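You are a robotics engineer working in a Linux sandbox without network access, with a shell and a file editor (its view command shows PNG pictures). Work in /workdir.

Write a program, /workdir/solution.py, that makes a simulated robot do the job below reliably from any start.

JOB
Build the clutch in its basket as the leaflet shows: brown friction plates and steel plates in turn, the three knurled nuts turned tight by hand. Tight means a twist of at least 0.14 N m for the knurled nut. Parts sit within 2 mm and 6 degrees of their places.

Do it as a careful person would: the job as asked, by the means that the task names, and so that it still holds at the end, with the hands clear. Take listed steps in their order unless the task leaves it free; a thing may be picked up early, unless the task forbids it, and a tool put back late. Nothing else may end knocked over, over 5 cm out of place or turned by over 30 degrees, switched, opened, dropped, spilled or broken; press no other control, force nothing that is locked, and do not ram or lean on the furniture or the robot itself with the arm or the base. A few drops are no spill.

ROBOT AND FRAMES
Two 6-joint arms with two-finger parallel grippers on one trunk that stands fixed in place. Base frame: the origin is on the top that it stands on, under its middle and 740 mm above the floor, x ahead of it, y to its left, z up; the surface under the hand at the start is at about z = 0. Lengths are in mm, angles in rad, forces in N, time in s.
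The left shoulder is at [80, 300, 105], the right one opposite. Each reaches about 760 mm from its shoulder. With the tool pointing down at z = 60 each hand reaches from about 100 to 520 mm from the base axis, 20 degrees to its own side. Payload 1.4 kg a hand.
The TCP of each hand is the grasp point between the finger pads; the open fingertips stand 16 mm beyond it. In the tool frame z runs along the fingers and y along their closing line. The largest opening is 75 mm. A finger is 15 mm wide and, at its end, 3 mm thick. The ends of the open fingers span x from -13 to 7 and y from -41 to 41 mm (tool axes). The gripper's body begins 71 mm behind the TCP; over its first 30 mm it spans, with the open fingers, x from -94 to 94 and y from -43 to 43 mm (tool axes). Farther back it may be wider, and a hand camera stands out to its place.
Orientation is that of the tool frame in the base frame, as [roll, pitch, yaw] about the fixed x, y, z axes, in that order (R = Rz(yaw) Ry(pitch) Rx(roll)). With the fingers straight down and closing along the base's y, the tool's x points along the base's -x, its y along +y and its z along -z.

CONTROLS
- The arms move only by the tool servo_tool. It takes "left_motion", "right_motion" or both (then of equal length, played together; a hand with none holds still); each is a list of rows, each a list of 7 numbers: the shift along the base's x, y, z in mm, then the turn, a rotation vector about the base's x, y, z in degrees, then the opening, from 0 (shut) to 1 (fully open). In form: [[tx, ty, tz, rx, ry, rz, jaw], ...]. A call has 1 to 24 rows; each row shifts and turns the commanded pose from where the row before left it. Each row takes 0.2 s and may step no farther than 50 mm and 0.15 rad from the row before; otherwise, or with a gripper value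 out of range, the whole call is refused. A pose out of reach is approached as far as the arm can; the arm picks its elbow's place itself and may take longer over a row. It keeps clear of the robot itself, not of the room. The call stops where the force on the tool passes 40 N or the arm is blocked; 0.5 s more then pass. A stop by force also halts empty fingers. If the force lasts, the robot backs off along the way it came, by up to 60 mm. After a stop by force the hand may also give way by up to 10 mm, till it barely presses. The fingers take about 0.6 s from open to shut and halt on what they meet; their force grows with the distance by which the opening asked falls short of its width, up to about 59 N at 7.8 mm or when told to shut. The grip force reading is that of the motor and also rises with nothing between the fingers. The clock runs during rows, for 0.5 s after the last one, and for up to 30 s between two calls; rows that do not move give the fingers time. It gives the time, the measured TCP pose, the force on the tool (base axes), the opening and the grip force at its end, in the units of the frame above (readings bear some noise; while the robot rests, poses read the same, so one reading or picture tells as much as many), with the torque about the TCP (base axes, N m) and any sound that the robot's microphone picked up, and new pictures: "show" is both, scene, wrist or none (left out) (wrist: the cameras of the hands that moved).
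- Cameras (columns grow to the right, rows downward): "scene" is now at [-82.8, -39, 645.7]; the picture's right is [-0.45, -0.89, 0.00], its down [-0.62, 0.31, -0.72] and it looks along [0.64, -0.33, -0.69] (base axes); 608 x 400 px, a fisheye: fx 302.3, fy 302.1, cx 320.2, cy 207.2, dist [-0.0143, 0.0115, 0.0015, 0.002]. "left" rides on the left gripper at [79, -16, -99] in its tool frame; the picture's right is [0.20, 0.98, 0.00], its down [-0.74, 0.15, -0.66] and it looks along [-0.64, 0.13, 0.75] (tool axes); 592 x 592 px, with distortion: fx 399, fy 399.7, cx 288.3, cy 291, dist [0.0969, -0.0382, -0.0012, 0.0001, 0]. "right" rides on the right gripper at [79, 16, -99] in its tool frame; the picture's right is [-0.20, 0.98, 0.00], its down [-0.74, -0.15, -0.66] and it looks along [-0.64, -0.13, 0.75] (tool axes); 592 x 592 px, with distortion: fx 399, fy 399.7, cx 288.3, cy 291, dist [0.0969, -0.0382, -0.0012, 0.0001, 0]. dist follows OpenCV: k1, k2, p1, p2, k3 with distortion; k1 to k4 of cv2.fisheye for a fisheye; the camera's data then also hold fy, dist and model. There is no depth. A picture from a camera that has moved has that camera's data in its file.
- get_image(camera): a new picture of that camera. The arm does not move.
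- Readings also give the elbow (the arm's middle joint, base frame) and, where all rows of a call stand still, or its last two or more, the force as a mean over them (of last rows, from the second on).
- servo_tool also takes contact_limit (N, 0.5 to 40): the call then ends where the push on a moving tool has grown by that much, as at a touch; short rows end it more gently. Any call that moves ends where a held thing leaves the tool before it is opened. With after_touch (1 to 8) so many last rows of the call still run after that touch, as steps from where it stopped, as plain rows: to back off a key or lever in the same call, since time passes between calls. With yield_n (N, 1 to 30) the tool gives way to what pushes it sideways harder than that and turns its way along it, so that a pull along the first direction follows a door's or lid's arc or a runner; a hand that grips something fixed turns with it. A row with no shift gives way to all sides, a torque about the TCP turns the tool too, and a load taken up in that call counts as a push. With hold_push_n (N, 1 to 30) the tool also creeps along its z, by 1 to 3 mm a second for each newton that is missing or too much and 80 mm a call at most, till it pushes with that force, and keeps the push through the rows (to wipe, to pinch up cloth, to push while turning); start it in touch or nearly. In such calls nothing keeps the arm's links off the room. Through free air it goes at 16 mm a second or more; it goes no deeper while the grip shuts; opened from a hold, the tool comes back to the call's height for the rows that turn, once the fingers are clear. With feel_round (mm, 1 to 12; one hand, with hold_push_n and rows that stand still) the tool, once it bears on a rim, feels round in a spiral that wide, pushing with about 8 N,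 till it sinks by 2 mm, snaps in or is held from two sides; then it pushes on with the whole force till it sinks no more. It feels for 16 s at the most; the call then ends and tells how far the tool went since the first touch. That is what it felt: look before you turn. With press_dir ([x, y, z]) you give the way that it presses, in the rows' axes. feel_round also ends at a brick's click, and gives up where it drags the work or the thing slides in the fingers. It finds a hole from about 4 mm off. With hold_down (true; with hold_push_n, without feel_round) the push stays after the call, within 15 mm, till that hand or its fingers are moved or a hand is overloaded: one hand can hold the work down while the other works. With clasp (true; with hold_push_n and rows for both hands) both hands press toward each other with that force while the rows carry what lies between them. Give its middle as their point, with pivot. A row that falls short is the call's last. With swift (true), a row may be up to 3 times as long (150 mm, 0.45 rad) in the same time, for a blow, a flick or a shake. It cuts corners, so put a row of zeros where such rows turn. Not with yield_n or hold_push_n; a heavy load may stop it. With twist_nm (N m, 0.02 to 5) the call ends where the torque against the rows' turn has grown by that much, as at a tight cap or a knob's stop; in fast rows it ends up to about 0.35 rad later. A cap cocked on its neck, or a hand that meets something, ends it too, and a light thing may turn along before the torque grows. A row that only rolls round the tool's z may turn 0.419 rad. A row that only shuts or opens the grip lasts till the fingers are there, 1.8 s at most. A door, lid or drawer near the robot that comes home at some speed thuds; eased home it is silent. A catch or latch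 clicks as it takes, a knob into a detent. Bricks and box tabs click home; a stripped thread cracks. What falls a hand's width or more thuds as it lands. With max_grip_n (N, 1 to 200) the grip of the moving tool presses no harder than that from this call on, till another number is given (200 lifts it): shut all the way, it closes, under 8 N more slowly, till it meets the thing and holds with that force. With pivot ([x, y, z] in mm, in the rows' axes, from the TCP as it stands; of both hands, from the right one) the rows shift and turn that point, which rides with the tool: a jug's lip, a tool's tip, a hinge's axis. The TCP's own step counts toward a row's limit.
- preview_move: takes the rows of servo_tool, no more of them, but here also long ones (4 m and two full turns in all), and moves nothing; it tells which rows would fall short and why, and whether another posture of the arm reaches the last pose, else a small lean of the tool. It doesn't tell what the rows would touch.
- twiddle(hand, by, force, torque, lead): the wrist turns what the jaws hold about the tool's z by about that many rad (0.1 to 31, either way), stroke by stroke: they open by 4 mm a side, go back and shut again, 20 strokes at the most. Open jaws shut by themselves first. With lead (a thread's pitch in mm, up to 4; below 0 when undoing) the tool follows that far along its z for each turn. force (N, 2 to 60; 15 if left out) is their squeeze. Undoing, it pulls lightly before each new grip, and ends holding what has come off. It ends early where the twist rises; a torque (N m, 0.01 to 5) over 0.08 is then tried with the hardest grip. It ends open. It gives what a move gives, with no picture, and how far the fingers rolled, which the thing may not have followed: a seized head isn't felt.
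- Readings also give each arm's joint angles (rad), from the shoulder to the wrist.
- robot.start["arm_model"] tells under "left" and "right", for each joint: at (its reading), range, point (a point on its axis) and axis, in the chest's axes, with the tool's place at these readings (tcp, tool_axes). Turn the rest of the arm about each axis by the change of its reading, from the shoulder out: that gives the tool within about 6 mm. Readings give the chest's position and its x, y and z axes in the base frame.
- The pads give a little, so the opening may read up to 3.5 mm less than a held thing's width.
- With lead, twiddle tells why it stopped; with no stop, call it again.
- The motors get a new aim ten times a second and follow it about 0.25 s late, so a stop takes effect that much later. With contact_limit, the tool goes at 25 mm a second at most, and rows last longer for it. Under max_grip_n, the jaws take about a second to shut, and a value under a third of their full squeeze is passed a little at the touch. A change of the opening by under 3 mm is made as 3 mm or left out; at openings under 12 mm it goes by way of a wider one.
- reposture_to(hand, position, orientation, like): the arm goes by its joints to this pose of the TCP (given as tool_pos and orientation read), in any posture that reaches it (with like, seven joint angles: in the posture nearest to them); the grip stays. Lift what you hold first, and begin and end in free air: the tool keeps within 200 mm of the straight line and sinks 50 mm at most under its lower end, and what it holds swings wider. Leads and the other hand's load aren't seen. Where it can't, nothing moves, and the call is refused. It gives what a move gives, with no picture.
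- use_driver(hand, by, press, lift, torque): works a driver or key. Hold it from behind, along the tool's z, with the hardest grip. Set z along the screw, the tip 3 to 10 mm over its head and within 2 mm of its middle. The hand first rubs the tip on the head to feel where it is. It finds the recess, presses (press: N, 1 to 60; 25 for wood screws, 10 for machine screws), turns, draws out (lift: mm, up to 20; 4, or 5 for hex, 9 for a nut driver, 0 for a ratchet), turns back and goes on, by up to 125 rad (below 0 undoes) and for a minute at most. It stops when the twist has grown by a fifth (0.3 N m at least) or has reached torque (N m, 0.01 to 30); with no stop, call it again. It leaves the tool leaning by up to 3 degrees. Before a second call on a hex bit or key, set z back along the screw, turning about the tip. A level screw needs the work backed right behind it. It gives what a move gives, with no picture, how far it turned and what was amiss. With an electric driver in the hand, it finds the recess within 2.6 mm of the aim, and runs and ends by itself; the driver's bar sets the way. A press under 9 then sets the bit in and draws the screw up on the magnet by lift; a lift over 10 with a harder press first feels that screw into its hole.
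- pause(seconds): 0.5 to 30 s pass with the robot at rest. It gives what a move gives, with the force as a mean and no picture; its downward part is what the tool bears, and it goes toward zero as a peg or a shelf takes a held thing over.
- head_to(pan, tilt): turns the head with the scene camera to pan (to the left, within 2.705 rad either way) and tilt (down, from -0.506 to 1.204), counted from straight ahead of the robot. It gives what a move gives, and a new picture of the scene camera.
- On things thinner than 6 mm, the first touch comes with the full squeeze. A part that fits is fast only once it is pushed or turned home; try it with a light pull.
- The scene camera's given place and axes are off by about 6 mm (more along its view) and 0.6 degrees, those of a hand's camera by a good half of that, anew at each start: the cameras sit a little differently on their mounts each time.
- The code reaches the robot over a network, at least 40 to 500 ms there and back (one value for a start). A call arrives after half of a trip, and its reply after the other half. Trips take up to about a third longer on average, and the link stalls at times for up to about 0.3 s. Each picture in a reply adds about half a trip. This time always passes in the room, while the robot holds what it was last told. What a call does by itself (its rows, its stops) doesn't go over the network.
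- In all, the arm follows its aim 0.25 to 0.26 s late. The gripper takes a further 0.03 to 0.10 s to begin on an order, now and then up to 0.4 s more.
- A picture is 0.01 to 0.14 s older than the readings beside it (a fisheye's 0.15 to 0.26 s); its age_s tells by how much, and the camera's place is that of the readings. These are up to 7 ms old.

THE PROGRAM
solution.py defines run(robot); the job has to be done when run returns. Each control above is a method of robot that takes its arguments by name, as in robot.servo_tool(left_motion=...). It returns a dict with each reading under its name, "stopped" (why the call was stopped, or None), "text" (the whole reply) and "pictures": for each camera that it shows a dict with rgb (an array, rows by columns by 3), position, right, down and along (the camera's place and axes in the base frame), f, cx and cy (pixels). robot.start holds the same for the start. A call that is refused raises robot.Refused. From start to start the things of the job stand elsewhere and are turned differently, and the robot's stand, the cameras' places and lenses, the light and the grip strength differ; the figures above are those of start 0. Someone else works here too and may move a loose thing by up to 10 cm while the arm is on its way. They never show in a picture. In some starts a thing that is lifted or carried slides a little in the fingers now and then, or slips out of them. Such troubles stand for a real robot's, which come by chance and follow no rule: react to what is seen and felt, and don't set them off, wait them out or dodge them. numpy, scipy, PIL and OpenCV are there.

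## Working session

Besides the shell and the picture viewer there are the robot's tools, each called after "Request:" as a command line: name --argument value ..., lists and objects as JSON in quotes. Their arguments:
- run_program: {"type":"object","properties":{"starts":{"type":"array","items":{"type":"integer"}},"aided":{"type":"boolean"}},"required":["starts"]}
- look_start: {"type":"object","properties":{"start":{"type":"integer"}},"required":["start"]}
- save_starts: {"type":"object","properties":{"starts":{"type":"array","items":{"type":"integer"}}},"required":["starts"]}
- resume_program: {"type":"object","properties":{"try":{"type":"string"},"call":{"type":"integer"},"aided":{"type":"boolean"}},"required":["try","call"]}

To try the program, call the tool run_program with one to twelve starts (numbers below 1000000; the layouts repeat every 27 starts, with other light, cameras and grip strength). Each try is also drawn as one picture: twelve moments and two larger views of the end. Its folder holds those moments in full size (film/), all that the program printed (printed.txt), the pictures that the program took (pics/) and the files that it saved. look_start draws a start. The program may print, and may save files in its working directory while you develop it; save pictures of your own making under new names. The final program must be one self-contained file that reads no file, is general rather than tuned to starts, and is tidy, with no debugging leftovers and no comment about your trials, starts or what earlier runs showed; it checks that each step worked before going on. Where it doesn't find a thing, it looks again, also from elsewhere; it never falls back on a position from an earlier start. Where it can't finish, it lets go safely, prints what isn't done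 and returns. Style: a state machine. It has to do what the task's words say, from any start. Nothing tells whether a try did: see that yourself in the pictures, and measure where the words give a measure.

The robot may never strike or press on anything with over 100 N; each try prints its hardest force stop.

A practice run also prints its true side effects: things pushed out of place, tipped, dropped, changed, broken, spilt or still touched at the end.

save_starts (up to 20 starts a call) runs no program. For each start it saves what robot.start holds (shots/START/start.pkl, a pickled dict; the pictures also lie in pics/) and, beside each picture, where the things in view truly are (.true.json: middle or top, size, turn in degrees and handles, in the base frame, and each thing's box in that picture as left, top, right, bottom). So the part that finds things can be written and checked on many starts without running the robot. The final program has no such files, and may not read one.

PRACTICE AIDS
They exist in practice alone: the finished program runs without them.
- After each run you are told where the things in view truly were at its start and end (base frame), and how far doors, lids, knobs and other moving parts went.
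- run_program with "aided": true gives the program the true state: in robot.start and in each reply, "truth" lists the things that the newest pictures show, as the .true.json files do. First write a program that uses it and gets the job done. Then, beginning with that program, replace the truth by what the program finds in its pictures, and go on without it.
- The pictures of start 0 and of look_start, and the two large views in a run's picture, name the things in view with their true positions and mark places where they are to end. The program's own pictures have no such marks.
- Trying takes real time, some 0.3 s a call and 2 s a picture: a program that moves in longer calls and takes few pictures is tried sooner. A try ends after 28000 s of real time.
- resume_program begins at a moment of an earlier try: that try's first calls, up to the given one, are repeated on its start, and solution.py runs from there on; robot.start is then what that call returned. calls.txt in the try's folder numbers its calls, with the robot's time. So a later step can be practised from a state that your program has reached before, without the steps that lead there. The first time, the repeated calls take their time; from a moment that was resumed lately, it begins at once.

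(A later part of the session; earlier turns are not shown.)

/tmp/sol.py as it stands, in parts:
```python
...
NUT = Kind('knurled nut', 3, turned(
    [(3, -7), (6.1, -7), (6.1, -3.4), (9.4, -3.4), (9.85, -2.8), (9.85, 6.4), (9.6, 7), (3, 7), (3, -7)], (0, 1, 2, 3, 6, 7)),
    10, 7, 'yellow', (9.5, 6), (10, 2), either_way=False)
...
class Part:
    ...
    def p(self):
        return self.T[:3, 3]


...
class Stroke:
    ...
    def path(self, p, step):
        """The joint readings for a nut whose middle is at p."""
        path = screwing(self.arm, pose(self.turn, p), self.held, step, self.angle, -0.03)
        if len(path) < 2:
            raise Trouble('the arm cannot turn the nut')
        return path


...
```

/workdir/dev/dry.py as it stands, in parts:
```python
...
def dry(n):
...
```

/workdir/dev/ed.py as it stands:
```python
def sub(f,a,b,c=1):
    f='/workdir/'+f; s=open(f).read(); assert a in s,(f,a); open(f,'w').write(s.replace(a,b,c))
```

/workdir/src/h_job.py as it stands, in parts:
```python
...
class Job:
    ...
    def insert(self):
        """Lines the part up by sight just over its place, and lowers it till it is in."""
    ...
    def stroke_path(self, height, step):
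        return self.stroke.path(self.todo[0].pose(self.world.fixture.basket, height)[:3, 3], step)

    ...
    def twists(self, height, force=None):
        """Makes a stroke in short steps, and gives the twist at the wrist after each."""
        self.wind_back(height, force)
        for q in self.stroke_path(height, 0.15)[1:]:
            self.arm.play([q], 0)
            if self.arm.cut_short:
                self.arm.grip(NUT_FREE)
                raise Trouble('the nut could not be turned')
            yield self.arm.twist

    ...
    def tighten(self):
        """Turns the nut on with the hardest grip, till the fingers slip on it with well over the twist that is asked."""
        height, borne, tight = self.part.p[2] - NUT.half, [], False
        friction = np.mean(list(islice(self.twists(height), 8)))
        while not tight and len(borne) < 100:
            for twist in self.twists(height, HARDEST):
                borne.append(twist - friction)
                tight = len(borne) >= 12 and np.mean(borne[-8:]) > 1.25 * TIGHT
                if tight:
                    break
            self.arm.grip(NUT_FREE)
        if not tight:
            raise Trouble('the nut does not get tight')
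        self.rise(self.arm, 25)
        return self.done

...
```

```bash
cd /workdir; cat dev/dry.py; cat dev/trace.py; cat dev/m_full.py
```

```text
"""Dry run: ideal kinematic robot, perception from a list of true parts."""
import sys,pickle,time; sys.path.insert(0,'/workdir/dev')
import soldev as S; from soldev import *
from lay import things,SH
KN={v:k for k,v in SHORT.items()}
class Fake:
    class Refused(Exception): pass
    def __init__(s,start):
        s.start=start;s.n=0;s.last=dict(start);s.T={};s.clock=0;s.pics=0
        for h in('left','right'):
            r,p,y=start[h+'_orientation'];s.T[h]=pose(rz(y)@ry(p)@rx(r),start[h+'_tool_pos'])
    def servo_tool(s,show=None,**kw):
        from scipy.spatial.transform import Rotation as Ro
        s.n+=1;r=dict(s.last);s.pics+=bool(show)
        for h in('left','right'):
            rows=kw.get(h+'_motion')
            if not rows: continue
            assert len(rows)<=24
            for row in rows:
                assert norm(row[:3])<=50 and norm(radians(row[3:6]))<=(.45 if kw.get('swift') else .15) and 0<=row[6]<=1,row
                s.T[h]=nudge(s.T[h],np.r_[row[:3],radians(row[3:6])])
            s.clock+=.2*len(rows)+.8
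            r[h+'_tool_pos']=s.T[h][:3,3];r[h+'_orientation']=Ro.from_matrix(s.T[h][:3,:3]).as_euler('xyz');w=row[6]*75
            pl=s.job.plan
            if pl and pl.arm.hand==h and abs(w-pl.grip.squeeze)<.1 and (s.job.world.load or abs(s.last[h+'_width']-pl.grip.loose)<.1 and len(rows)==1): w=pl.grip.width
            if kw.get('max_grip_n',200)<200 or kw.get('twist_nm'): w=19
            r[h+'_width']=w
        r['clock']=s.clock;r['stopped']='torque' if kw.get('twist_nm',0)>.205 else None;s.last=r;return r
    def twiddle(s,**kw): s.n+=1;return {**s.last,'stopped':'tight'}
def truth(n):
    try: return [(KN[k],T) for k,T in pickle.load(open('/workdir/dev/maps.pkl','rb'))[n]]
    except Exception: pass
    T=things(n);out=[]
    st=pickle.load(open(f'/workdir/shots/{n}/start.pkl','rb'));K=inv(find_fixture(View(st['pictures']['scene'])).T)
    for t in T:
        if t['name'] in SH: out.append((KN[SH[t['name']]],pose(None,[*apply(K,t['centre'])[:2],t['centre'][2]])))
    for k,ps_ in((RETAINER,[(135,y,22) for y in(115,165,215)]),(PIN,[(120,-20,10.25)]),(NUT,[(135,-y,17) for y in(115,165,215)])):
        for p in ps_[:k.count-sum(a is k for a,_ in out)]: out.append((k,pose(None,p)))
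    return out
def dry(n):
    st=pickle.load(open(f'/workdir/shots/{n}/start.pkl','rb'));rb=Fake(st);S._L.update(robot=rb,f=None,path=f'/tmp/dry{n}.txt',snap=False)
    hidden=[Part(k,T) for k,T in truth(n)]
    def look(w,arm):
        arm.play([],0,show='wrist');v=View(st['pictures'][arm.hand]);w.stage(v,arm);arm.calibrated=True;return v
    def revisit(w,v,p):
        if v.shows(apply(p.T,p.kind.shape.skin(4)),p).mean()>.4: p.sure=max(p.sure,v.scale(p.p));p.view=v.given
    def discover(w,v,d):
        for p in list(hidden):
            if norm(p.p-v.eye)<SIGHT and v.shows(apply(p.T,p.kind.shape.skin(4)),p).mean()>.6: hidden.remove(p);w.parts.append(p);p.sure=v.scale(p.p);p.view=v.given;p.score=.6
    World.look=look;World.revisit=revisit;World.discover=discover;World.weigh=lambda *a:True;World.seated=lambda w,v,p,s:(setattr(p,'T',s),setattr(p,'score',.6))
    def nh(j,h): j.part.T=j.todo[0].pose(pose(),max(h,92.8));return max(h,92.8)
    Job.nut_height=nh
    def wg(w,v,a):
        if _sys._getframe(2).f_code.co_name=='start_thread': w.load.T=lifted(w.load.T,-8)
        return True
    import sys as _sys
    World.weigh=wg
    job=rb.job=Job(rb);t=time.process_time();job.run();print(n,'todo',len(job.todo),'calls',rb.n,'pics',rb.pics,'clock %.0f cpu %.0f'%(rb.clock,time.process_time()-t),flush=True)
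if __name__=='__main__':
    for n in sys.argv[1:]: dry(int(n))
import sys as _sys, resource as _res, traceback as _tb
_L = {'f': None, 'robot': None}
def log(*a):
    if _L['f'] is None: _L['f'] = open(_L.get('path', 'log.txt'), 'w')
    r = _L['robot']; print('#%d t%.0f c%.0f' % (r.n, r.last.get('clock', 0), _tm.process_time()), *a, file=_L['f'], flush=True)
_seen = {}
def print(*a, **k):
    import builtins
    if 'file' not in k and a and isinstance(a[0], str) and a[0] == 'Trouble:':
        key = str(a[1])[:40]; _seen[key] = _seen.get(key, 0) + 1
        if _seen[key] > 1: return
        a = ('T:', str(a[1])[:70])
    builtins.print(*a, **k)
SHORT = {FRICTION: 'F', STEEL: 'S', PRESSURE: 'PP', BEARING: 'bear', PIN: 'pin', SPRING: 'spr', RETAINER: 'ret', NUT: 'nut', None: '-'}
def ps(T): return '(%.1f,%.1f,%.1f t%.0f y%.0f)' % (*T[:3, 3], tilt(T), np.degrees(np.arctan2(T[1, 0], T[0, 0])))
def pp(p): return SHORT[p.kind] + ps(p.T) + 's%.1f' % p.sure
def gs(d): return '[%.1f %.1f %.1f|%.1f %.1f %.1f]' % (*d[:3], *np.degrees(d[3:]))
def wrap(cls, name, before=None, after=None):
    f = getattr(cls, name) if cls else globals()[name]
    def g(*a, **k):
        c = before(*a, **k) if before else None
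        r = f(*a, **k)
        if after: after(r, c, *a, **k)
        return r
    g.__name__ = name
    if cls: setattr(cls, name, g)
    else: globals()[name] = g
def _state(name):
    def b(job):
        log('==', name, pp(job.part) + true_of(job.part) if job.part and name in ('inspect', 'grasp', 'make_room', 'rake') else '', 'todo%d' % len(job.todo) if name == 'choose' else '')
        if name in ('choose', 'run_down', 'insert', 'check', 'recover') and _L.get('snap', True): snapshot(job, name)
    wrap(Job, name, b)
for _n in 'prepare search choose inspect make_room rake grasp carry put_down insert start_thread run_down tighten check recover finish'.split(): _state(_n)
_CONST = {**{SHORT[k]: k for k in PLATES + SMALL}, **{n: globals()[n] for n in 'WALL BINS POLE LEAFLET ARM_PLATE'.split()}}
class _P(_pk.Pickler):
    def persistent_id(s, o):
        if isinstance(o, Proxy) or o is _L['robot']: return 'robot'
        for k, v in _CONST.items():
            if o is v: return k
        if type(o).__module__ == __name__ and isinstance(o, type): return 'cls:' + o.__name__
        if o is _mk: return 'cls:_mk'
    def reducer_override(s, o):
        if type(o).__name__ in ('Job', 'Fixture', 'World', 'Arm', 'Part', 'Step', 'Plan', 'Grip', 'Goal', 'Stroke'): return _mk, (type(o).__name__,), o.__dict__
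        return NotImplemented
def _mk(n): return object.__new__(globals()[n])
class _U(_pk.Unpickler):
    def persistent_load(s, k): return _L['robot'] if k == 'robot' else globals()[k[4:]] if k.startswith('cls:') else _CONST[k]
def snapshot(job, name):
    try: _snapshot(job, name)
    except Exception as e: log('snapshot failed', e)
def _snapshot(job, name):
    o, job.outlooks = job.outlooks, {}
    _os.makedirs('snap', exist_ok=True)
    with open('snap/%04d_%s.pkl' % (job.robot.n, name), 'wb') as f: _P(f).dump(job)
    job.outlooks = o
def restore(path):
    job = _U(open(path, 'rb')).load(); n = len(job.todo); job.todo = job.todo if _L.get('keep') else leaflet_steps()[-n:]; return job
def _kit(r, c, w, view, arm, cov):
    m = view.ground(view.centre * [1, .7], 20); d = apply(r.T, m) - m
    log('   kit %.2f n%d shift %.1f %.1f %.1f' % (r.score, r.count, *d))
wrap(World, 'fixture_in', None, _kit)
def _perc(r, c, w, arm):
    new = [p for p in w.parts if p not in c]; gone = [p for p in c if p not in w.parts]
    moved = [pp(p) for p in c if p in w.parts and norm(p.p - c[p][:3, 3]) > 2]
    log('   perceive', arm.hand[0], '+', ' '.join(map(pp, new)), '-', ' '.join(map(pp, gone)), '~', ' '.join(moved))
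wrap(World, 'perceive', lambda w, arm: {p: p.T for p in w.parts}, _perc)
wrap(World, 'weigh', lambda w, v, a: w.held, lambda r, c, w, v, a: log('   weigh', r, '%.2f' % _L.get('rate', 0), gs(gap(c, w.held)), 'part', ps(w.load.T), 'w%.1f' % a.width, 'F', a.force, true_of(w.load)))
wrap(None, 'refit', None, lambda r, c, *a, **k: _L.__setitem__('rate', r.score))
wrap(World, 'seated', None, lambda r, c, w, v, p, seat: log('   seated', SHORT[p.kind], '%.2f n0' % p.score, ps(p.T), 'off', gs(gap(seat, p.T)), true_of(p), 'turn %.1f' % np.degrees(gap(pose(), w.fixture.basket)[5])))
def _plan(r, c, job, part, *ign):
    log('   plan' + '-' * len(ign), pp(part), None if not r else '%s cost %.1f slant %.0f w%.0f held %s q %s -> %s %s' % (r.arm.hand[0], r.cost, r.grip.slant, r.grip.width, r.grip.held[:3, 3], r.arm.solve(r.take @ inv(r.grip.held), -.1), 'seat' if r.goal.seat else 'spot', ps(r.put)))
wrap(Job, 'plan_for', None, _plan)
wrap(None, 'raking', None, lambda r, c, arm, p, s: log('   raking', r and (ps(r[0]), ps(r[1]), arm.solve(r[0], -.1))))
wrap(Arm, 'grip', None, lambda r, c, a, w, **k: (w != NUT_FREE and k.get('max_grip_n', 200) == 200) and log('   grip %.0f -> %.1f tool %s' % (w, a.width, ps(a.tool()))))
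wrap(Arm, 'play', None, lambda r, c, a, *x, **k: a.cut_short and log('   CUT', a.cut_short))
wrap(Job, 'spin', None, lambda r, c, j, *a, **k: log('   stroke', np.round(a, 2), 'deg %.0f' % (r[0] * 360), r[1], 'tw %.2f' % _L.get('tw', 0), _L.get('F'), _L.get('err')))
def _tw(r, c, a, *x, **k):
    if 'twist_nm' in k: _L.update(tw=a.twist, F=a.force, err=gs(gap(a.reading, a.chain(x[0][-1])[1])) if x[0] else '')
wrap(Arm, 'play', None, _tw)
wrap(Job, 'nut_height', None, lambda r, c, j, h: log('   nut_height %.1f -> %.1f' % (h, r), '%.2f' % _L.get('rate', 0), ps(j.part.T), true_of(j.part), 'turn %.1f' % np.degrees(gap(pose(), j.world.fixture.basket)[5])))
def _tr(self, *a): Exception.__init__(self, *a); log('!! TROUBLE', *a)
Trouble.__init__ = _tr
def which(robot):
    key = np.array(robot.start['pictures']['scene']['position']) if 'scene' in robot.start['pictures'] else np.zeros(3)
    m = _pk.load(open('/workdir/dev/startkeys.pkl', 'rb'))
    return next((s for s, k in m.items() if norm(k - key) < .01), None)
def summary(job):
    log('parts', ' '.join(map(pp, job.world.parts)))
    print('calls', job.robot.n, 'cpu %.0f' % _tm.process_time(), 'MB', _res.getrusage(0).ru_maxrss // 1024, 'todo', len(job.todo), 'troubles', list(_seen.values()))
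_SH = {'friction plate': 'F', 'steel clutch plate': 'S', 'clutch spring': 'spr', 'release bearing': 'bear', 'lifter pin': 'pin', 'knurled nut': 'nut', 'pressure plate': 'PP', 'spring retainer': 'ret'}
def startno(): return int(_os.getcwd().split('start')[-1].split('_')[0].split('/')[0])
def true_of(part):
    t = _L['robot'].last.get('truth')
    if not t: return ''
    if 'K' not in _L and _L['robot'].start.get('truth'): t = _L['robot'].start['truth'] + t
    t = t['things'] if isinstance(t, dict) else t
    b = next((x for x in t if 'basket' in x['name']), None)
    if b: _L['K'] = inv(pose(rz(radians(b['yaw'] + 90)), (*b['centre'][:2], 0)))
    if 'K' not in _L: return ''
    c = [(apply(_L['K'], x['centre']), x) for x in t if _SH.get(x['name']) == SHORT[part.kind]]
    if not c: return 'TRUE none'
    p, x = min(c, key=lambda c: norm(c[0] - part.p))
    return 'TRUE(%.1f,%.1f,%.1f t%s y%.0f z%s)' % (*p, x['tilt'], x['yaw'] + np.degrees(np.arctan2(_L['K'][1, 0], _L['K'][0, 0])), x['foot_top_z'])
def text(r): return ' '.join(str(r['text']).split())[:420]
def guarded(job, state=None, limit=3000):
    choose = Job.choose
    Job.choose = lambda j: choose(j) if j.robot.last['clock'] < limit else None
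    if state: Job.prepare = getattr(Job, state)
    try: job.run()
    except Exception: log(_tb.format_exc()); print(_tb.format_exc()[-400:])
    summary(job)

_twists = Job.twists
def _tws(job, height, force=None):
    seen = []
    try:
        for t in _twists(job, height, force): seen.append(t); yield t
    finally: log('   twists', force, 'mean %.3f last8 %.3f' % (np.mean(seen), np.mean(seen[-8:])), np.array(seen), 'g', _L['robot'].last['right_grip_force'], _L['robot'].last.get('sound', ''))
Job.twists = _tws
def run(robot):
    robot = _L['robot'] = Proxy(robot); log('start', startno()); guarded(Job(robot), limit=2600)
```

```bash
cd /workdir; cat dev/ed.py; python - <<'E'
import sys; sys.path.insert(0,'dev')
from ed import sub
sub('src/h_job.py',"self.stroke_path(height, 0.15)[1:]","self.stroke_path(height, 0.125)[1:]")
sub('src/h_job.py',"len(borne) < 100","len(borne) < 120")
sub('src/h_job.py',"len(borne) >= 12 and np.mean(borne[-8:])","len(borne) >= 14 and np.mean(borne[-8:])")
sub('dev/dry.py',"            if kw.get('max_grip_n',200)<200 or kw.get('twist_nm'): w=19\n","            if kw.get('max_grip_n',200)<200 or kw.get('twist_nm') or (w==0 and s.job.stroke and not s.job.world.load and s.job.part and s.job.part.kind is NUT and s.job.part.p[2]>95): w=19\n            r[h+'_moment']=[0,0,.3*(w==19)]\n")
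E
./build.sh dev/m_full.py; timeout 550 python dev/dry.py 13; tail -5 /tmp/dry13.txt
```

```text
def sub(f,a,b,c=1):
    f='/workdir/'+f; s=open(f).read(); assert a in s,(f,a); open(f,'w').write(s.replace(a,b,c))
13 todo 0 calls 596 pics 141 clock 1025 cpu 19
#577 t1004 c20    twists None mean 0.000 last8 0.000 [0. 0. 0. 0. 0. 0. 0. 0.] g 0.0 
#579 t1007 c20    grip 0 -> 19.0 tool (-13.7,-22.7,114.8 t180 y-25)
#593 t1021 c20    twists 200 mean 0.300 last8 0.300 [0.3 0.3 0.3 0.3 0.3 0.3 0.3 0.3 0.3 0.3 0.3 0.3 0.3 0.3] g 0.0 
#595 t1023 c20 == choose  todo0
#595 t1023 c20 == finish  
```

Request:
run_program --starts '[132,133,134,144,146,154,158,139,142,147,149,150]' --aided true

```text
start 132: the program ran to its end; ended at 1544 s after 814 calls; force stops 0; side effects: none; picture: runs/023_start132/film.png
truly, at the start (base frame, mm): friction plate middle [243.0, -316.0, 2.0], turned -43.0 degrees; steel clutch plate middle [555.0, -513.0, 13.0], turned -41.0 degrees; friction plate middle [456.0, -414.0, 14.0], turned -51.0 degrees; steel clutch plate middle [322.0, -81.0, 13.0], turned -33.0 degrees; friction plate middle [124.0, -81.0, 14.0], turned -57.0 degrees; steel clutch plate middle [555.0, -315.0, 13.0], turned -25.0 degrees; friction plate middle [223.0, 18.0, 14.0], turned -63.0 degrees; pressure plate middle [649.0, -522.0, 17.0], turned -49.0 degrees; release bearing middle [473.0, -434.0, 13.0], turned -149.0 degrees; clutch spring middle [300.0, 170.0, 14.0], turned -97.0 degrees; spring retainer middle [361.0, 28.0, 22.0], turned -45.0 degrees; clutch spring middle [347.0, 114.0, 14.0], turned 24.0 degrees; clutch spring middle [170.0, 173.0, 14.0], turned -155.0 degrees; knurled nut middle [594.0, -205.0, 17.0], turned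 -45.0 degrees; knurled nut middle [636.0, -325.0, 7.0], turned 66.0 degrees; knurled nut middle [692.0, -347.0, 10.0], turned 167.0 degrees
truly, at the end (base frame, mm): friction plate middle [417.0, -219.0, 48.0], turned -106.0 degrees; friction plate middle [418.0, -219.0, 53.0], turned 73.0 degrees; friction plate middle [417.0, -220.0, 43.0], turned -166.0 degrees; friction plate middle [418.0, -220.0, 38.0], turned 133.0 degrees; pressure plate middle [418.0, -219.0, 65.0], turned 73.0 degrees; release bearing middle [418.0, -219.0, 75.0], turned -136.0 degrees; lifter pin middle [418.0, -219.0, 81.0], turned 148.0 degrees; clutch spring middle [393.0, -211.0, 75.0], turned -147.0 degrees; spring retainer middle [436.0, -200.0, 91.0], turned -66.0 degrees; spring retainer middle [392.0, -212.0, 91.0], turned -120.0 degrees; clutch spring middle [424.0, -245.0, 75.0], turned 77.0 degrees; spring retainer middle [423.0, -244.0, 91.0], turned -75.0 degrees; knurled nut middle [436.0, -201.0, 100.0], turned 26.0 degrees; knurled nut middle [392.0, -212.0, 100.0], turned 151.0 degrees; knurled nut middle [423.0, -245.0, 100.0], turned -49.0 degrees; clutch basket middle [417.0, -219.0, 55.0], turned -47.0 degrees
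T: the fingers did not get round the knurled nut
T: the fingers missed the knurled nut
calls 814 cpu 202 MB 155 todo 0 troubles [1, 1]

start 133: the program ran to its end; ended at 1144 s after 594 calls; force stops 0; side effects: none; picture: runs/023_start133/film.png
truly, at the start (base frame, mm): friction plate middle [180.0, 65.0, 14.0], turned -90.0 degrees; steel clutch plate middle [180.0, -405.0, 13.0], turned -86.0 degrees; friction plate middle [180.0, -265.0, 14.0], turned -96.0 degrees; steel clutch plate middle [320.0, 65.0, 13.0], turned -78.0 degrees; friction plate middle [180.0, 205.0, 14.0], turned -102.0 degrees; steel clutch plate middle [320.0, -265.0, 13.0], turned -70.0 degrees; friction plate middle [320.0, 205.0, 14.0], turned -108.0 degrees; release bearing middle [253.0, -305.0, 5.0], turned 48.0 degrees; clutch spring middle [494.0, 299.0, 14.0], turned 95.0 degrees; clutch spring middle [211.0, 314.0, 14.0], turned 93.0 degrees; clutch spring middle [397.0, -147.0, 14.0], turned 13.0 degrees; knurled nut middle [364.0, -200.0, 7.0], turned -146.0 degrees; knurled nut middle [504.0, -308.0, 7.0], turned 16.0 degrees; knurled nut middle [443.0, -327.0, 19.0], turned -159.0 degrees; clutch basket middle [290.0, -100.0, 55.0], turned -90.0 degrees; leaflet middle [603.0, -44.0, 133.0], turned -92.0 degrees
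truly, at the end (base frame, mm): friction plate middle [290.0, -100.0, 38.0], turned -151.0 degrees; steel clutch plate middle [290.0, -99.0, 50.0], turned -2.0 degrees; friction plate middle [290.0, -99.0, 48.0], turned -92.0 degrees; friction plate middle [290.0, -100.0, 43.0], turned -92.0 degrees; friction plate middle [289.0, -100.0, 53.0], turned -92.0 degrees; pressure plate middle [291.0, -100.0, 65.0], turned -92.0 degrees; release bearing middle [291.0, -99.0, 75.0], turned 43.0 degrees; lifter pin middle [291.0, -99.0, 81.0], turned -113.0 degrees; clutch spring middle [276.0, -123.0, 75.0], turned 15.0 degrees; spring retainer middle [278.0, -76.0, 91.0], turned -113.0 degrees; clutch spring middle [278.0, -77.0, 75.0], turned 104.0 degrees; spring retainer middle [276.0, -122.0, 91.0], turned 139.0 degrees; clutch spring middle [316.0, -100.0, 75.0], turned -6.0 degrees; spring retainer middle [316.0, -101.0, 91.0], turned -7.0 degrees; knurled nut middle [316.0, -101.0, 100.0], turned -128.0 degrees; knurled nut middle [276.0, -123.0, 100.0], turned 72.0 degrees
calls 594 cpu 127 MB 154 todo 0 troubles []

start 134: the program ran to its end; ended at 1210 s after 638 calls; force stops 0; side effects: none; picture: runs/023_start134/film.png
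truly, at the start (base frame, mm): friction plate middle [180.0, -35.0, 14.0], turned -90.0 degrees; steel clutch plate middle [180.0, -505.0, 13.0], turned -86.0 degrees; friction plate middle [180.0, -365.0, 14.0], turned -96.0 degrees; steel clutch plate middle [320.0, -35.0, 13.0], turned -78.0 degrees; friction plate middle [180.0, 105.0, 14.0], turned -102.0 degrees; steel clutch plate middle [320.0, -365.0, 13.0], turned -70.0 degrees; friction plate middle [320.0, 105.0, 14.0], turned -108.0 degrees; pressure plate middle [283.0, -511.0, 22.0], turned 72.0 degrees; release bearing middle [275.0, -318.0, 5.0], turned 165.0 degrees; clutch spring middle [503.0, 76.0, 14.0], turned -105.0 degrees; spring retainer middle [425.0, 15.0, 22.0], turned -90.0 degrees; clutch spring middle [140.0, 218.0, 14.0], turned -14.0 degrees; spring retainer middle [425.0, -35.0, 22.0], turned -90.0 degrees; clutch spring middle [515.0, 143.0, 14.0], turned -82.0 degrees; knurled nut middle [465.0, -207.0, 7.0], turned 88.0 degrees; knurled nut middle [417.0, -251.0, 7.0], turned 169.0 degrees
truly, at the end (base frame, mm): friction plate middle [290.0, -200.0, 38.0], turned -152.0 degrees; friction plate middle [290.0, -199.0, 53.0], turned -32.0 degrees; friction plate middle [290.0, -200.0, 43.0], turned 148.0 degrees; friction plate middle [290.0, -200.0, 48.0], turned 148.0 degrees; pressure plate middle [290.0, -200.0, 65.0], turned 147.0 degrees; release bearing middle [290.0, -200.0, 75.0], turned 161.0 degrees; lifter pin middle [290.0, -200.0, 81.0], turned -124.0 degrees; clutch spring middle [277.0, -222.0, 75.0], turned -129.0 degrees; spring retainer middle [276.0, -222.0, 91.0], turned 3.0 degrees; clutch spring middle [317.0, -201.0, 75.0], turned -106.0 degrees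; spring retainer middle [278.0, -176.0, 91.0], turned -101.0 degrees; clutch spring middle [278.0, -177.0, 75.0], turned -40.0 degrees; spring retainer middle [316.0, -201.0, 91.0], turned -118.0 degrees; knurled nut middle [277.0, -177.0, 100.0], turned 47.0 degrees; knurled nut middle [276.0, -223.0, 100.0], turned -174.0 degrees; knurled nut middle [316.0, -201.0, 100.0], turned 17.0 degrees
T: the fingers did not get round the spring
calls 638 cpu 121 MB 155 todo 0 troubles [1]

start 144: the program ran to its end; ended at 1201 s after 657 calls; force stops 0; side effects: none; picture: runs/023_start144/film.png
truly, at the start (base frame, mm): friction plate middle [180.0, 65.0, 14.0], turned -90.0 degrees; friction plate middle [180.0, -265.0, 14.0], turned -96.0 degrees; steel clutch plate middle [320.0, 65.0, 13.0], turned -78.0 degrees; friction plate middle [180.0, 205.0, 14.0], turned -102.0 degrees; steel clutch plate middle [320.0, -265.0, 13.0], turned -70.0 degrees; friction plate middle [320.0, 205.0, 14.0], turned -108.0 degrees; pressure plate middle [272.0, -346.0, 19.0], turned 65.0 degrees; release bearing middle [404.0, -56.0, 5.0], turned -1.0 degrees; clutch spring middle [369.0, 378.0, 14.0], turned 145.0 degrees; clutch spring middle [541.0, 158.0, 14.0], turned 76.0 degrees; clutch spring middle [557.0, 330.0, 14.0], turned -155.0 degrees; knurled nut middle [425.0, -130.0, 7.0], turned 98.0 degrees; knurled nut middle [390.0, -276.0, 10.0], turned 32.0 degrees; knurled nut middle [425.0, -315.0, 17.0], turned -90.0 degrees; clutch basket middle [290.0, -100.0, 55.0], turned -90.0 degrees; leaflet middle [604.0, -80.0, 133.0], turned -90.0 degrees
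truly, at the end (base frame, mm): friction plate middle [290.0, -100.0, 38.0], turned -92.0 degrees; friction plate middle [290.0, -100.0, 48.0], turned -92.0 degrees; friction plate middle [291.0, -99.0, 43.0], turned -92.0 degrees; friction plate middle [291.0, -100.0, 53.0], turned 148.0 degrees; pressure plate middle [290.0, -100.0, 65.0], turned 29.0 degrees; release bearing middle [290.0, -100.0, 75.0], turned -11.0 degrees; lifter pin middle [290.0, -100.0, 81.0], turned -78.0 degrees; clutch spring middle [278.0, -76.0, 75.0], turned 68.0 degrees; spring retainer middle [278.0, -76.0, 91.0], turned -82.0 degrees; clutch spring middle [316.0, -101.0, 75.0], turned 18.0 degrees; spring retainer middle [277.0, -122.0, 91.0], turned 20.0 degrees; clutch spring middle [276.0, -122.0, 75.0], turned 106.0 degrees; spring retainer middle [316.0, -100.0, 91.0], turned 8.0 degrees; knurled nut middle [277.0, -77.0, 100.0], turned 124.0 degrees; knurled nut middle [276.0, -123.0, 100.0], turned -11.0 degrees; knurled nut middle [316.0, -101.0, 100.0], turned -48.0 degrees
T: the fingers did not get round the steel plate
calls 657 cpu 143 MB 155 todo 0 troubles [1]

start 146: the program ran to its end; ended at 1304 s after 644 calls; force stops 0; side effects: none; picture: runs/023_start146/film.png
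truly, at the start (base frame, mm): friction plate middle [125.0, -38.0, 2.0], turned -91.0 degrees; steel clutch plate middle [180.0, -405.0, 13.0], turned -86.0 degrees; friction plate middle [180.0, -265.0, 14.0], turned -96.0 degrees; steel clutch plate middle [320.0, 65.0, 13.0], turned -78.0 degrees; friction plate middle [180.0, 205.0, 14.0], turned -102.0 degrees; steel clutch plate middle [320.0, -265.0, 13.0], turned -70.0 degrees; friction plate middle [320.0, 205.0, 14.0], turned -108.0 degrees; pressure plate middle [299.0, -370.0, 20.0], turned -87.0 degrees; release bearing middle [159.0, -162.0, 5.0], turned -21.0 degrees; lifter pin middle [384.0, -449.0, 7.0], turned -90.0 degrees; clutch spring middle [519.0, 227.0, 14.0], turned 23.0 degrees; clutch spring middle [273.0, 314.0, 14.0], turned -9.0 degrees; clutch spring middle [403.0, -130.0, 14.0], turned 94.0 degrees; knurled nut middle [440.0, -139.0, 7.0], turned 74.0 degrees; knurled nut middle [399.0, -79.0, 7.0], turned 77.0 degrees; knurled nut middle [545.0, -323.0, 7.0], turned 42.0 degrees
truly, at the end (base frame, mm): friction plate middle [290.0, -99.0, 38.0], turned -152.0 degrees; friction plate middle [290.0, -99.0, 48.0], turned -92.0 degrees; friction plate middle [290.0, -100.0, 43.0], turned 148.0 degrees; friction plate middle [290.0, -100.0, 53.0], turned -152.0 degrees; pressure plate middle [290.0, -100.0, 65.0], turned -92.0 degrees; release bearing middle [290.0, -100.0, 75.0], turned -54.0 degrees; lifter pin middle [289.0, -100.0, 81.0], turned 115.0 degrees; clutch spring middle [276.0, -122.0, 75.0], turned -64.0 degrees; spring retainer middle [278.0, -76.0, 91.0], turned -81.0 degrees; clutch spring middle [277.0, -76.0, 75.0], turned -70.0 degrees; spring retainer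 middle [276.0, -123.0, 91.0], turned 21.0 degrees; clutch spring middle [317.0, -100.0, 75.0], turned 88.0 degrees; spring retainer middle [316.0, -100.0, 91.0], turned -20.0 degrees; knurled nut middle [277.0, -77.0, 100.0], turned 39.0 degrees; knurled nut middle [316.0, -101.0, 100.0], turned 53.0 degrees; knurled nut middle [276.0, -123.0, 100.0], turned 28.0 degrees
T: the fingers did not get round the steel plate
T: the fingers did not get round the friction plate
calls 644 cpu 128 MB 153 todo 0 troubles [1, 1]

start 154: the program ran to its end; ended at 1884 s after 744 calls; force stops 0; side effects: none; picture: runs/023_start154/film.png
truly, at the start (base frame, mm): friction plate middle [220.0, -232.0, 3.0], turned -52.0 degrees; steel clutch plate middle [555.0, -513.0, 13.0], turned -41.0 degrees; friction plate middle [456.0, -415.0, 14.0], turned -51.0 degrees; steel clutch plate middle [322.0, -81.0, 13.0], turned -33.0 degrees; friction plate middle [124.0, -81.0, 14.0], turned -57.0 degrees; steel clutch plate middle [555.0, -315.0, 13.0], turned -25.0 degrees; friction plate middle [223.0, 18.0, 14.0], turned -63.0 degrees; pressure plate middle [730.0, -433.0, 16.0], turned 47.0 degrees; release bearing middle [331.0, -410.0, 5.0], turned -152.0 degrees; lifter pin middle [795.0, -350.0, 7.0], turned 136.0 degrees; clutch spring middle [147.0, 148.0, 14.0], turned 99.0 degrees; clutch spring middle [74.0, 108.0, 14.0], turned -48.0 degrees; clutch spring middle [316.0, 170.0, 14.0], turned -89.0 degrees; knurled nut middle [679.0, -274.0, 19.0], turned 152.0 degrees; knurled nut middle [758.0, -247.0, 7.0], turned 58.0 degrees; clutch basket middle [417.0, -219.0, 55.0], turned -45.0 degrees
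truly, at the end (base frame, mm): friction plate middle [417.0, -219.0, 53.0], turned -105.0 degrees; friction plate middle [417.0, -219.0, 43.0], turned 15.0 degrees; friction plate middle [417.0, -219.0, 48.0], turned -45.0 degrees; friction plate middle [417.0, -219.0, 38.0], turned -45.0 degrees; pressure plate middle [417.0, -219.0, 65.0], turned 74.0 degrees; release bearing middle [417.0, -220.0, 75.0], turned -86.0 degrees; lifter pin middle [865.0, -405.0, 8.0], turned -87.0 degrees; clutch spring middle [147.0, 148.0, 14.0], turned 99.0 degrees; clutch spring middle [177.0, 92.0, 14.0], turned 10.0 degrees; spring retainer middle [396.0, -7.0, 22.0], turned -45.0 degrees; clutch spring middle [316.0, 170.0, 14.0], turned -89.0 degrees; spring retainer middle [431.0, -42.0, 22.0], turned -45.0 degrees; knurled nut middle [474.0, -114.0, 7.0], turned 84.0 degrees; knurled nut middle [679.0, -274.0, 19.0], turned 152.0 degrees; knurled nut middle [758.0, -247.0, 7.0], turned 58.0 degrees; clutch basket middle [417.0, -219.0, 55.0], turned -45.0 degrees
T: there is no way to take the lifter pin
No lifter pin is to be found
Not done: 1 x lifter pin, 3 x spring, 3 x spring retainer, 3 x knurled nut
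calls 744 cpu 342 MB 156 todo 10 troubles [24]

start 158: the program ran to its end; ended at 1156 s after 595 calls; force stops 0; side effects: none; picture: runs/023_start158/film.png
truly, at the start (base frame, mm): friction plate middle [180.0, 65.0, 14.0], turned -90.0 degrees; steel clutch plate middle [180.0, -405.0, 13.0], turned -86.0 degrees; friction plate middle [180.0, -265.0, 14.0], turned -96.0 degrees; steel clutch plate middle [320.0, 65.0, 13.0], turned -78.0 degrees; friction plate middle [180.0, 205.0, 14.0], turned -102.0 degrees; steel clutch plate middle [320.0, -265.0, 13.0], turned -70.0 degrees; friction plate middle [320.0, 205.0, 14.0], turned -108.0 degrees; pressure plate middle [285.0, -376.0, 19.0], turned 30.0 degrees; release bearing middle [305.0, -280.0, 14.0], turned 88.0 degrees; clutch spring middle [465.0, 351.0, 14.0], turned 12.0 degrees; clutch spring middle [547.0, 259.0, 14.0], turned 142.0 degrees; clutch spring middle [404.0, -154.0, 14.0], turned 112.0 degrees; knurled nut middle [449.0, -155.0, 7.0], turned 130.0 degrees; knurled nut middle [480.0, -301.0, 7.0], turned -18.0 degrees; knurled nut middle [385.0, -355.0, 7.0], turned -84.0 degrees; clutch basket middle [290.0, -100.0, 55.0], turned -90.0 degrees
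truly, at the end (base frame, mm): friction plate middle [291.0, -100.0, 38.0], turned -151.0 degrees; friction plate middle [290.0, -99.0, 48.0], turned -32.0 degrees; friction plate middle [290.0, -99.0, 43.0], turned 88.0 degrees; friction plate middle [290.0, -101.0, 53.0], turned -152.0 degrees; pressure plate middle [290.0, -101.0, 65.0], turned 28.0 degrees; release bearing middle [290.0, -100.0, 75.0], turned 58.0 degrees; lifter pin middle [290.0, -100.0, 81.0], turned 138.0 degrees; clutch spring middle [277.0, -122.0, 75.0], turned -91.0 degrees; spring retainer middle [278.0, -76.0, 91.0], turned -82.0 degrees; clutch spring middle [278.0, -76.0, 75.0], turned 84.0 degrees; spring retainer middle [276.0, -122.0, 91.0], turned 110.0 degrees; clutch spring middle [317.0, -100.0, 75.0], turned 110.0 degrees; spring retainer middle [317.0, -101.0, 91.0], turned -172.0 degrees; knurled nut middle [277.0, -77.0, 100.0], turned 103.0 degrees; knurled nut middle [276.0, -123.0, 100.0], turned 30.0 degrees; knurled nut middle [316.0, -101.0, 100.0], turned -46.0 degrees
calls 595 cpu 127 MB 155 todo 0 troubles []

start 139: the program ran to its end; ended at 1351 s after 741 calls; force stops 2, the hardest at 46 N; side effects: none; picture: runs/023_start139/film.png
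truly, at the start (base frame, mm): friction plate middle [260.0, -291.0, 2.0], turned -51.0 degrees; steel clutch plate middle [555.0, -513.0, 13.0], turned -41.0 degrees; friction plate middle [456.0, -414.0, 14.0], turned -51.0 degrees; steel clutch plate middle [322.0, -81.0, 13.0], turned -33.0 degrees; friction plate middle [124.0, -81.0, 14.0], turned -57.0 degrees; steel clutch plate middle [555.0, -315.0, 13.0], turned -25.0 degrees; friction plate middle [223.0, 18.0, 14.0], turned -63.0 degrees; pressure plate middle [631.0, -450.0, 23.0], turned -171.0 degrees; release bearing middle [471.0, -398.0, 14.0], turned -17.0 degrees; clutch spring middle [442.0, 28.0, 14.0], turned 0.0 degrees; clutch spring middle [388.0, 189.0, 14.0], turned -76.0 degrees; clutch spring middle [225.0, 209.0, 14.0], turned 66.0 degrees; knurled nut middle [471.0, -117.0, 7.0], turned -144.0 degrees; knurled nut middle [613.0, -254.0, 19.0], turned 31.0 degrees; clutch basket middle [417.0, -219.0, 55.0], turned -45.0 degrees; leaflet middle [624.0, 31.0, 133.0], turned -44.0 degrees
truly, at the end (base frame, mm): friction plate middle [418.0, -219.0, 53.0], turned 13.0 degrees; friction plate middle [417.0, -220.0, 43.0], turned -107.0 degrees; friction plate middle [417.0, -219.0, 48.0], turned -47.0 degrees; friction plate middle [418.0, -219.0, 38.0], turned -106.0 degrees; pressure plate middle [417.0, -220.0, 65.0], turned -167.0 degrees; release bearing middle [417.0, -220.0, 75.0], turned -15.0 degrees; lifter pin middle [417.0, -220.0, 81.0], turned -165.0 degrees; spring retainer middle [436.0, -201.0, 91.0], turned -41.0 degrees; clutch spring middle [424.0, -245.0, 75.0], turned -82.0 degrees; spring retainer middle [392.0, -212.0, 91.0], turned -120.0 degrees; clutch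 spring middle [392.0, -211.0, 75.0], turned -8.0 degrees; spring retainer middle [423.0, -245.0, 91.0], turned -150.0 degrees; knurled nut middle [436.0, -201.0, 100.0], turned -105.0 degrees; knurled nut middle [392.0, -212.0, 100.0], turned 121.0 degrees; knurled nut middle [423.0, -245.0, 100.0], turned 24.0 degrees; clutch basket middle [417.0, -219.0, 55.0], turned -47.0 degrees
T: the spring does not go into its place
calls 741 cpu 146 MB 154 todo 0 troubles [2]

start 142: the program ran to its end; ended at 1342 s after 677 calls; force stops 0; side effects: none; picture: runs/023_start142/film.png
truly, at the start (base frame, mm): friction plate middle [221.0, -342.0, 2.0], turned -62.0 degrees; steel clutch plate middle [555.0, -513.0, 13.0], turned -41.0 degrees; friction plate middle [456.0, -414.0, 14.0], turned -51.0 degrees; steel clutch plate middle [322.0, -81.0, 13.0], turned -33.0 degrees; friction plate middle [124.0, -81.0, 14.0], turned -57.0 degrees; steel clutch plate middle [555.0, -315.0, 13.0], turned -25.0 degrees; friction plate middle [223.0, 18.0, 14.0], turned -63.0 degrees; pressure plate middle [684.0, -470.0, 18.0], turned 29.0 degrees; release bearing middle [653.0, -592.0, 5.0], turned 174.0 degrees; clutch spring middle [123.0, 104.0, 14.0], turned -55.0 degrees; clutch spring middle [410.0, 163.0, 14.0], turned 141.0 degrees; clutch spring middle [278.0, 267.0, 14.0], turned 12.0 degrees; leaflet middle [659.0, -5.0, 133.0], turned -45.0 degrees
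truly, at the end (base frame, mm): friction plate middle [417.0, -218.0, 53.0], turned 13.0 degrees; friction plate middle [417.0, -219.0, 43.0], turned -47.0 degrees; friction plate middle [417.0, -219.0, 48.0], turned -47.0 degrees; friction plate middle [417.0, -219.0, 38.0], turned -47.0 degrees; pressure plate middle [416.0, -219.0, 65.0], turned 73.0 degrees; release bearing middle [416.0, -219.0, 75.0], turned -133.0 degrees; lifter pin middle [416.0, -218.0, 81.0], turned 74.0 degrees; spring retainer middle [392.0, -212.0, 91.0], turned -112.0 degrees; clutch spring middle [393.0, -212.0, 75.0], turned 99.0 degrees; spring retainer middle [436.0, -201.0, 91.0], turned -31.0 degrees; clutch spring middle [424.0, -244.0, 75.0], turned 6.0 degrees; spring retainer middle [423.0, -245.0, 91.0], turned -168.0 degrees; knurled nut middle [436.0, -201.0, 100.0], turned -26.0 degrees; knurled nut middle [392.0, -212.0, 100.0], turned -87.0 degrees; knurled nut middle [423.0, -245.0, 100.0], turned -155.0 degrees; clutch basket middle [417.0, -219.0, 55.0], turned -47.0 degrees
calls 677 cpu 153 MB 153 todo 0 troubles []

start 147: the program ran to its end; ended at 1264 s after 645 calls; force stops 0; side effects: none; picture: runs/023_start147/film.png
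truly, at the start (base frame, mm): friction plate middle [180.0, 65.0, 14.0], turned -90.0 degrees; steel clutch plate middle [180.0, -405.0, 13.0], turned -86.0 degrees; friction plate middle [181.0, -268.0, 26.0], turned -98.0 degrees; steel clutch plate middle [320.0, 65.0, 13.0], turned -78.0 degrees; friction plate middle [180.0, 205.0, 14.0], turned -102.0 degrees; steel clutch plate middle [320.0, -265.0, 13.0], turned -70.0 degrees; friction plate middle [320.0, 205.0, 14.0], turned -108.0 degrees; pressure plate middle [259.0, -329.0, 19.0], turned 69.0 degrees; release bearing middle [407.0, -271.0, 17.0], turned -157.0 degrees; clutch spring middle [535.0, 273.0, 14.0], turned -65.0 degrees; clutch spring middle [473.0, 4.0, 14.0], turned 84.0 degrees; spring retainer middle [425.0, 65.0, 22.0], turned -90.0 degrees; clutch spring middle [463.0, 350.0, 14.0], turned -54.0 degrees; knurled nut middle [404.0, -181.0, 9.0], turned -29.0 degrees; knurled nut middle [521.0, -297.0, 7.0], turned 177.0 degrees; clutch basket middle [290.0, -100.0, 55.0], turned -90.0 degrees
truly, at the end (base frame, mm): friction plate middle [290.0, -100.0, 38.0], turned -152.0 degrees; friction plate middle [290.0, -100.0, 53.0], turned -152.0 degrees; friction plate middle [290.0, -100.0, 43.0], turned -91.0 degrees; friction plate middle [290.0, -99.0, 48.0], turned -92.0 degrees; pressure plate middle [289.0, -100.0, 65.0], turned 28.0 degrees; release bearing middle [290.0, -100.0, 75.0], turned -168.0 degrees; lifter pin middle [290.0, -99.0, 81.0], turned 87.0 degrees; clutch spring middle [277.0, -76.0, 75.0], turned -125.0 degrees; spring retainer middle [277.0, -122.0, 91.0], turned -103.0 degrees; clutch spring middle [317.0, -100.0, 75.0], turned 82.0 degrees; spring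 retainer middle [277.0, -77.0, 91.0], turned 176.0 degrees; clutch spring middle [277.0, -122.0, 75.0], turned -157.0 degrees; spring retainer middle [316.0, -101.0, 91.0], turned 173.0 degrees; knurled nut middle [276.0, -123.0, 100.0], turned -79.0 degrees; knurled nut middle [316.0, -101.0, 100.0], turned 165.0 degrees; knurled nut middle [277.0, -77.0, 100.0], turned -73.0 degrees
T: the friction plate is not in the fingers as it should be
calls 645 cpu 163 MB 147 todo 0 troubles [1]

start 149: the program ran to its end; ended at 1479 s after 758 calls; force stops 0; side effects: none; picture: runs/023_start149/film.png
truly, at the start (base frame, mm): friction plate middle [257.0, -304.0, 2.0], turned -42.0 degrees; steel clutch plate middle [555.0, -513.0, 13.0], turned -41.0 degrees; friction plate middle [456.0, -414.0, 14.0], turned -51.0 degrees; steel clutch plate middle [322.0, -81.0, 13.0], turned -33.0 degrees; friction plate middle [124.0, -81.0, 14.0], turned -57.0 degrees; steel clutch plate middle [555.0, -315.0, 13.0], turned -25.0 degrees; friction plate middle [226.0, 21.0, 14.0], turned -62.0 degrees; pressure plate middle [613.0, -483.0, 19.0], turned 166.0 degrees; lifter pin middle [759.0, -298.0, 10.0], turned 174.0 degrees; clutch spring middle [85.0, 29.0, 14.0], turned -98.0 degrees; spring retainer middle [361.0, 28.0, 22.0], turned -45.0 degrees; clutch spring middle [399.0, 59.0, 14.0], turned -89.0 degrees; spring retainer middle [396.0, -7.0, 22.0], turned -45.0 degrees; clutch spring middle [316.0, 228.0, 14.0], turned -157.0 degrees; knurled nut middle [571.0, -152.0, 7.0], turned 85.0 degrees; knurled nut middle [749.0, -242.0, 7.0], turned -68.0 degrees
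truly, at the end (base frame, mm): friction plate middle [417.0, -219.0, 53.0], turned -107.0 degrees; friction plate middle [417.0, -219.0, 43.0], turned -107.0 degrees; friction plate middle [417.0, -220.0, 48.0], turned -167.0 degrees; friction plate middle [418.0, -220.0, 38.0], turned -167.0 degrees; pressure plate middle [417.0, -220.0, 65.0], turned -167.0 degrees; release bearing middle [416.0, -220.0, 75.0], turned 32.0 degrees; lifter pin middle [417.0, -220.0, 81.0], turned -164.0 degrees; clutch spring middle [436.0, -202.0, 75.0], turned 25.0 degrees; spring retainer middle [437.0, -201.0, 91.0], turned -65.0 degrees; clutch spring middle [423.0, -245.0, 75.0], turned -174.0 degrees; spring retainer middle [392.0, -211.0, 91.0], turned 180.0 degrees; clutch spring middle [393.0, -211.0, 75.0], turned 151.0 degrees; spring retainer middle [424.0, -244.0, 91.0], turned 135.0 degrees; knurled nut middle [392.0, -212.0, 100.0], turned 42.0 degrees; knurled nut middle [436.0, -201.0, 100.0], turned 110.0 degrees; knurled nut middle [423.0, -245.0, 100.0], turned -46.0 degrees
T: the pressure plate does not go into its place
solution.py:1487: RuntimeWarning: invalid value encountered in cast
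  return cv2.fillConvexPoly(image, np.int32(16 * outline), 1, shift=4) > 0
calls 758 cpu 158 MB 158 todo 0 troubles [1]

start 150: the program ran to its end; ended at 1230 s after 650 calls; force stops 0; side effects: none; picture: runs/023_start150/film.png
truly, at the start (base frame, mm): friction plate middle [225.0, -319.0, 2.0], turned -78.0 degrees; steel clutch plate middle [555.0, -513.0, 13.0], turned -41.0 degrees; friction plate middle [456.0, -414.0, 14.0], turned -51.0 degrees; steel clutch plate middle [322.0, -81.0, 13.0], turned -33.0 degrees; friction plate middle [124.0, -81.0, 14.0], turned -57.0 degrees; steel clutch plate middle [555.0, -315.0, 13.0], turned -25.0 degrees; friction plate middle [223.0, 18.0, 14.0], turned -63.0 degrees; pressure plate middle [628.0, -416.0, 21.0], turned 47.0 degrees; release bearing middle [551.0, -372.0, 13.0], turned -145.0 degrees; lifter pin middle [577.0, -110.0, 10.0], turned 134.0 degrees; clutch spring middle [334.0, 152.0, 14.0], turned -18.0 degrees; clutch spring middle [367.0, 110.0, 14.0], turned -5.0 degrees; clutch spring middle [123.0, 108.0, 14.0], turned -148.0 degrees; knurled nut middle [744.0, -220.0, 7.0], turned 10.0 degrees; clutch basket middle [417.0, -219.0, 55.0], turned -45.0 degrees; leaflet middle [629.0, 21.0, 133.0], turned -47.0 degrees
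truly, at the end (base frame, mm): friction plate middle [417.0, -219.0, 53.0], turned 13.0 degrees; friction plate middle [418.0, -219.0, 43.0], turned -47.0 degrees; friction plate middle [417.0, -219.0, 48.0], turned -106.0 degrees; friction plate middle [418.0, -219.0, 38.0], turned -107.0 degrees; pressure plate middle [417.0, -219.0, 65.0], turned 74.0 degrees; release bearing middle [417.0, -219.0, 75.0], turned -11.0 degrees; lifter pin middle [418.0, -219.0, 81.0], turned 109.0 degrees; clutch spring middle [423.0, -245.0, 75.0], turned 94.0 degrees; spring retainer middle [392.0, -211.0, 91.0], turned -67.0 degrees; clutch spring middle [392.0, -212.0, 75.0], turned 163.0 degrees; spring retainer middle [436.0, -201.0, 91.0], turned -47.0 degrees; spring retainer middle [423.0, -245.0, 91.0], turned -151.0 degrees; knurled nut middle [423.0, -245.0, 100.0], turned -6.0 degrees; knurled nut middle [436.0, -201.0, 100.0], turned -8.0 degrees; knurled nut middle [392.0, -212.0, 100.0], turned 28.0 degrees; clutch basket middle [417.0, -219.0, 55.0], turned -47.0 degrees
calls 650 cpu 144 MB 155 todo 0 troubles []
```

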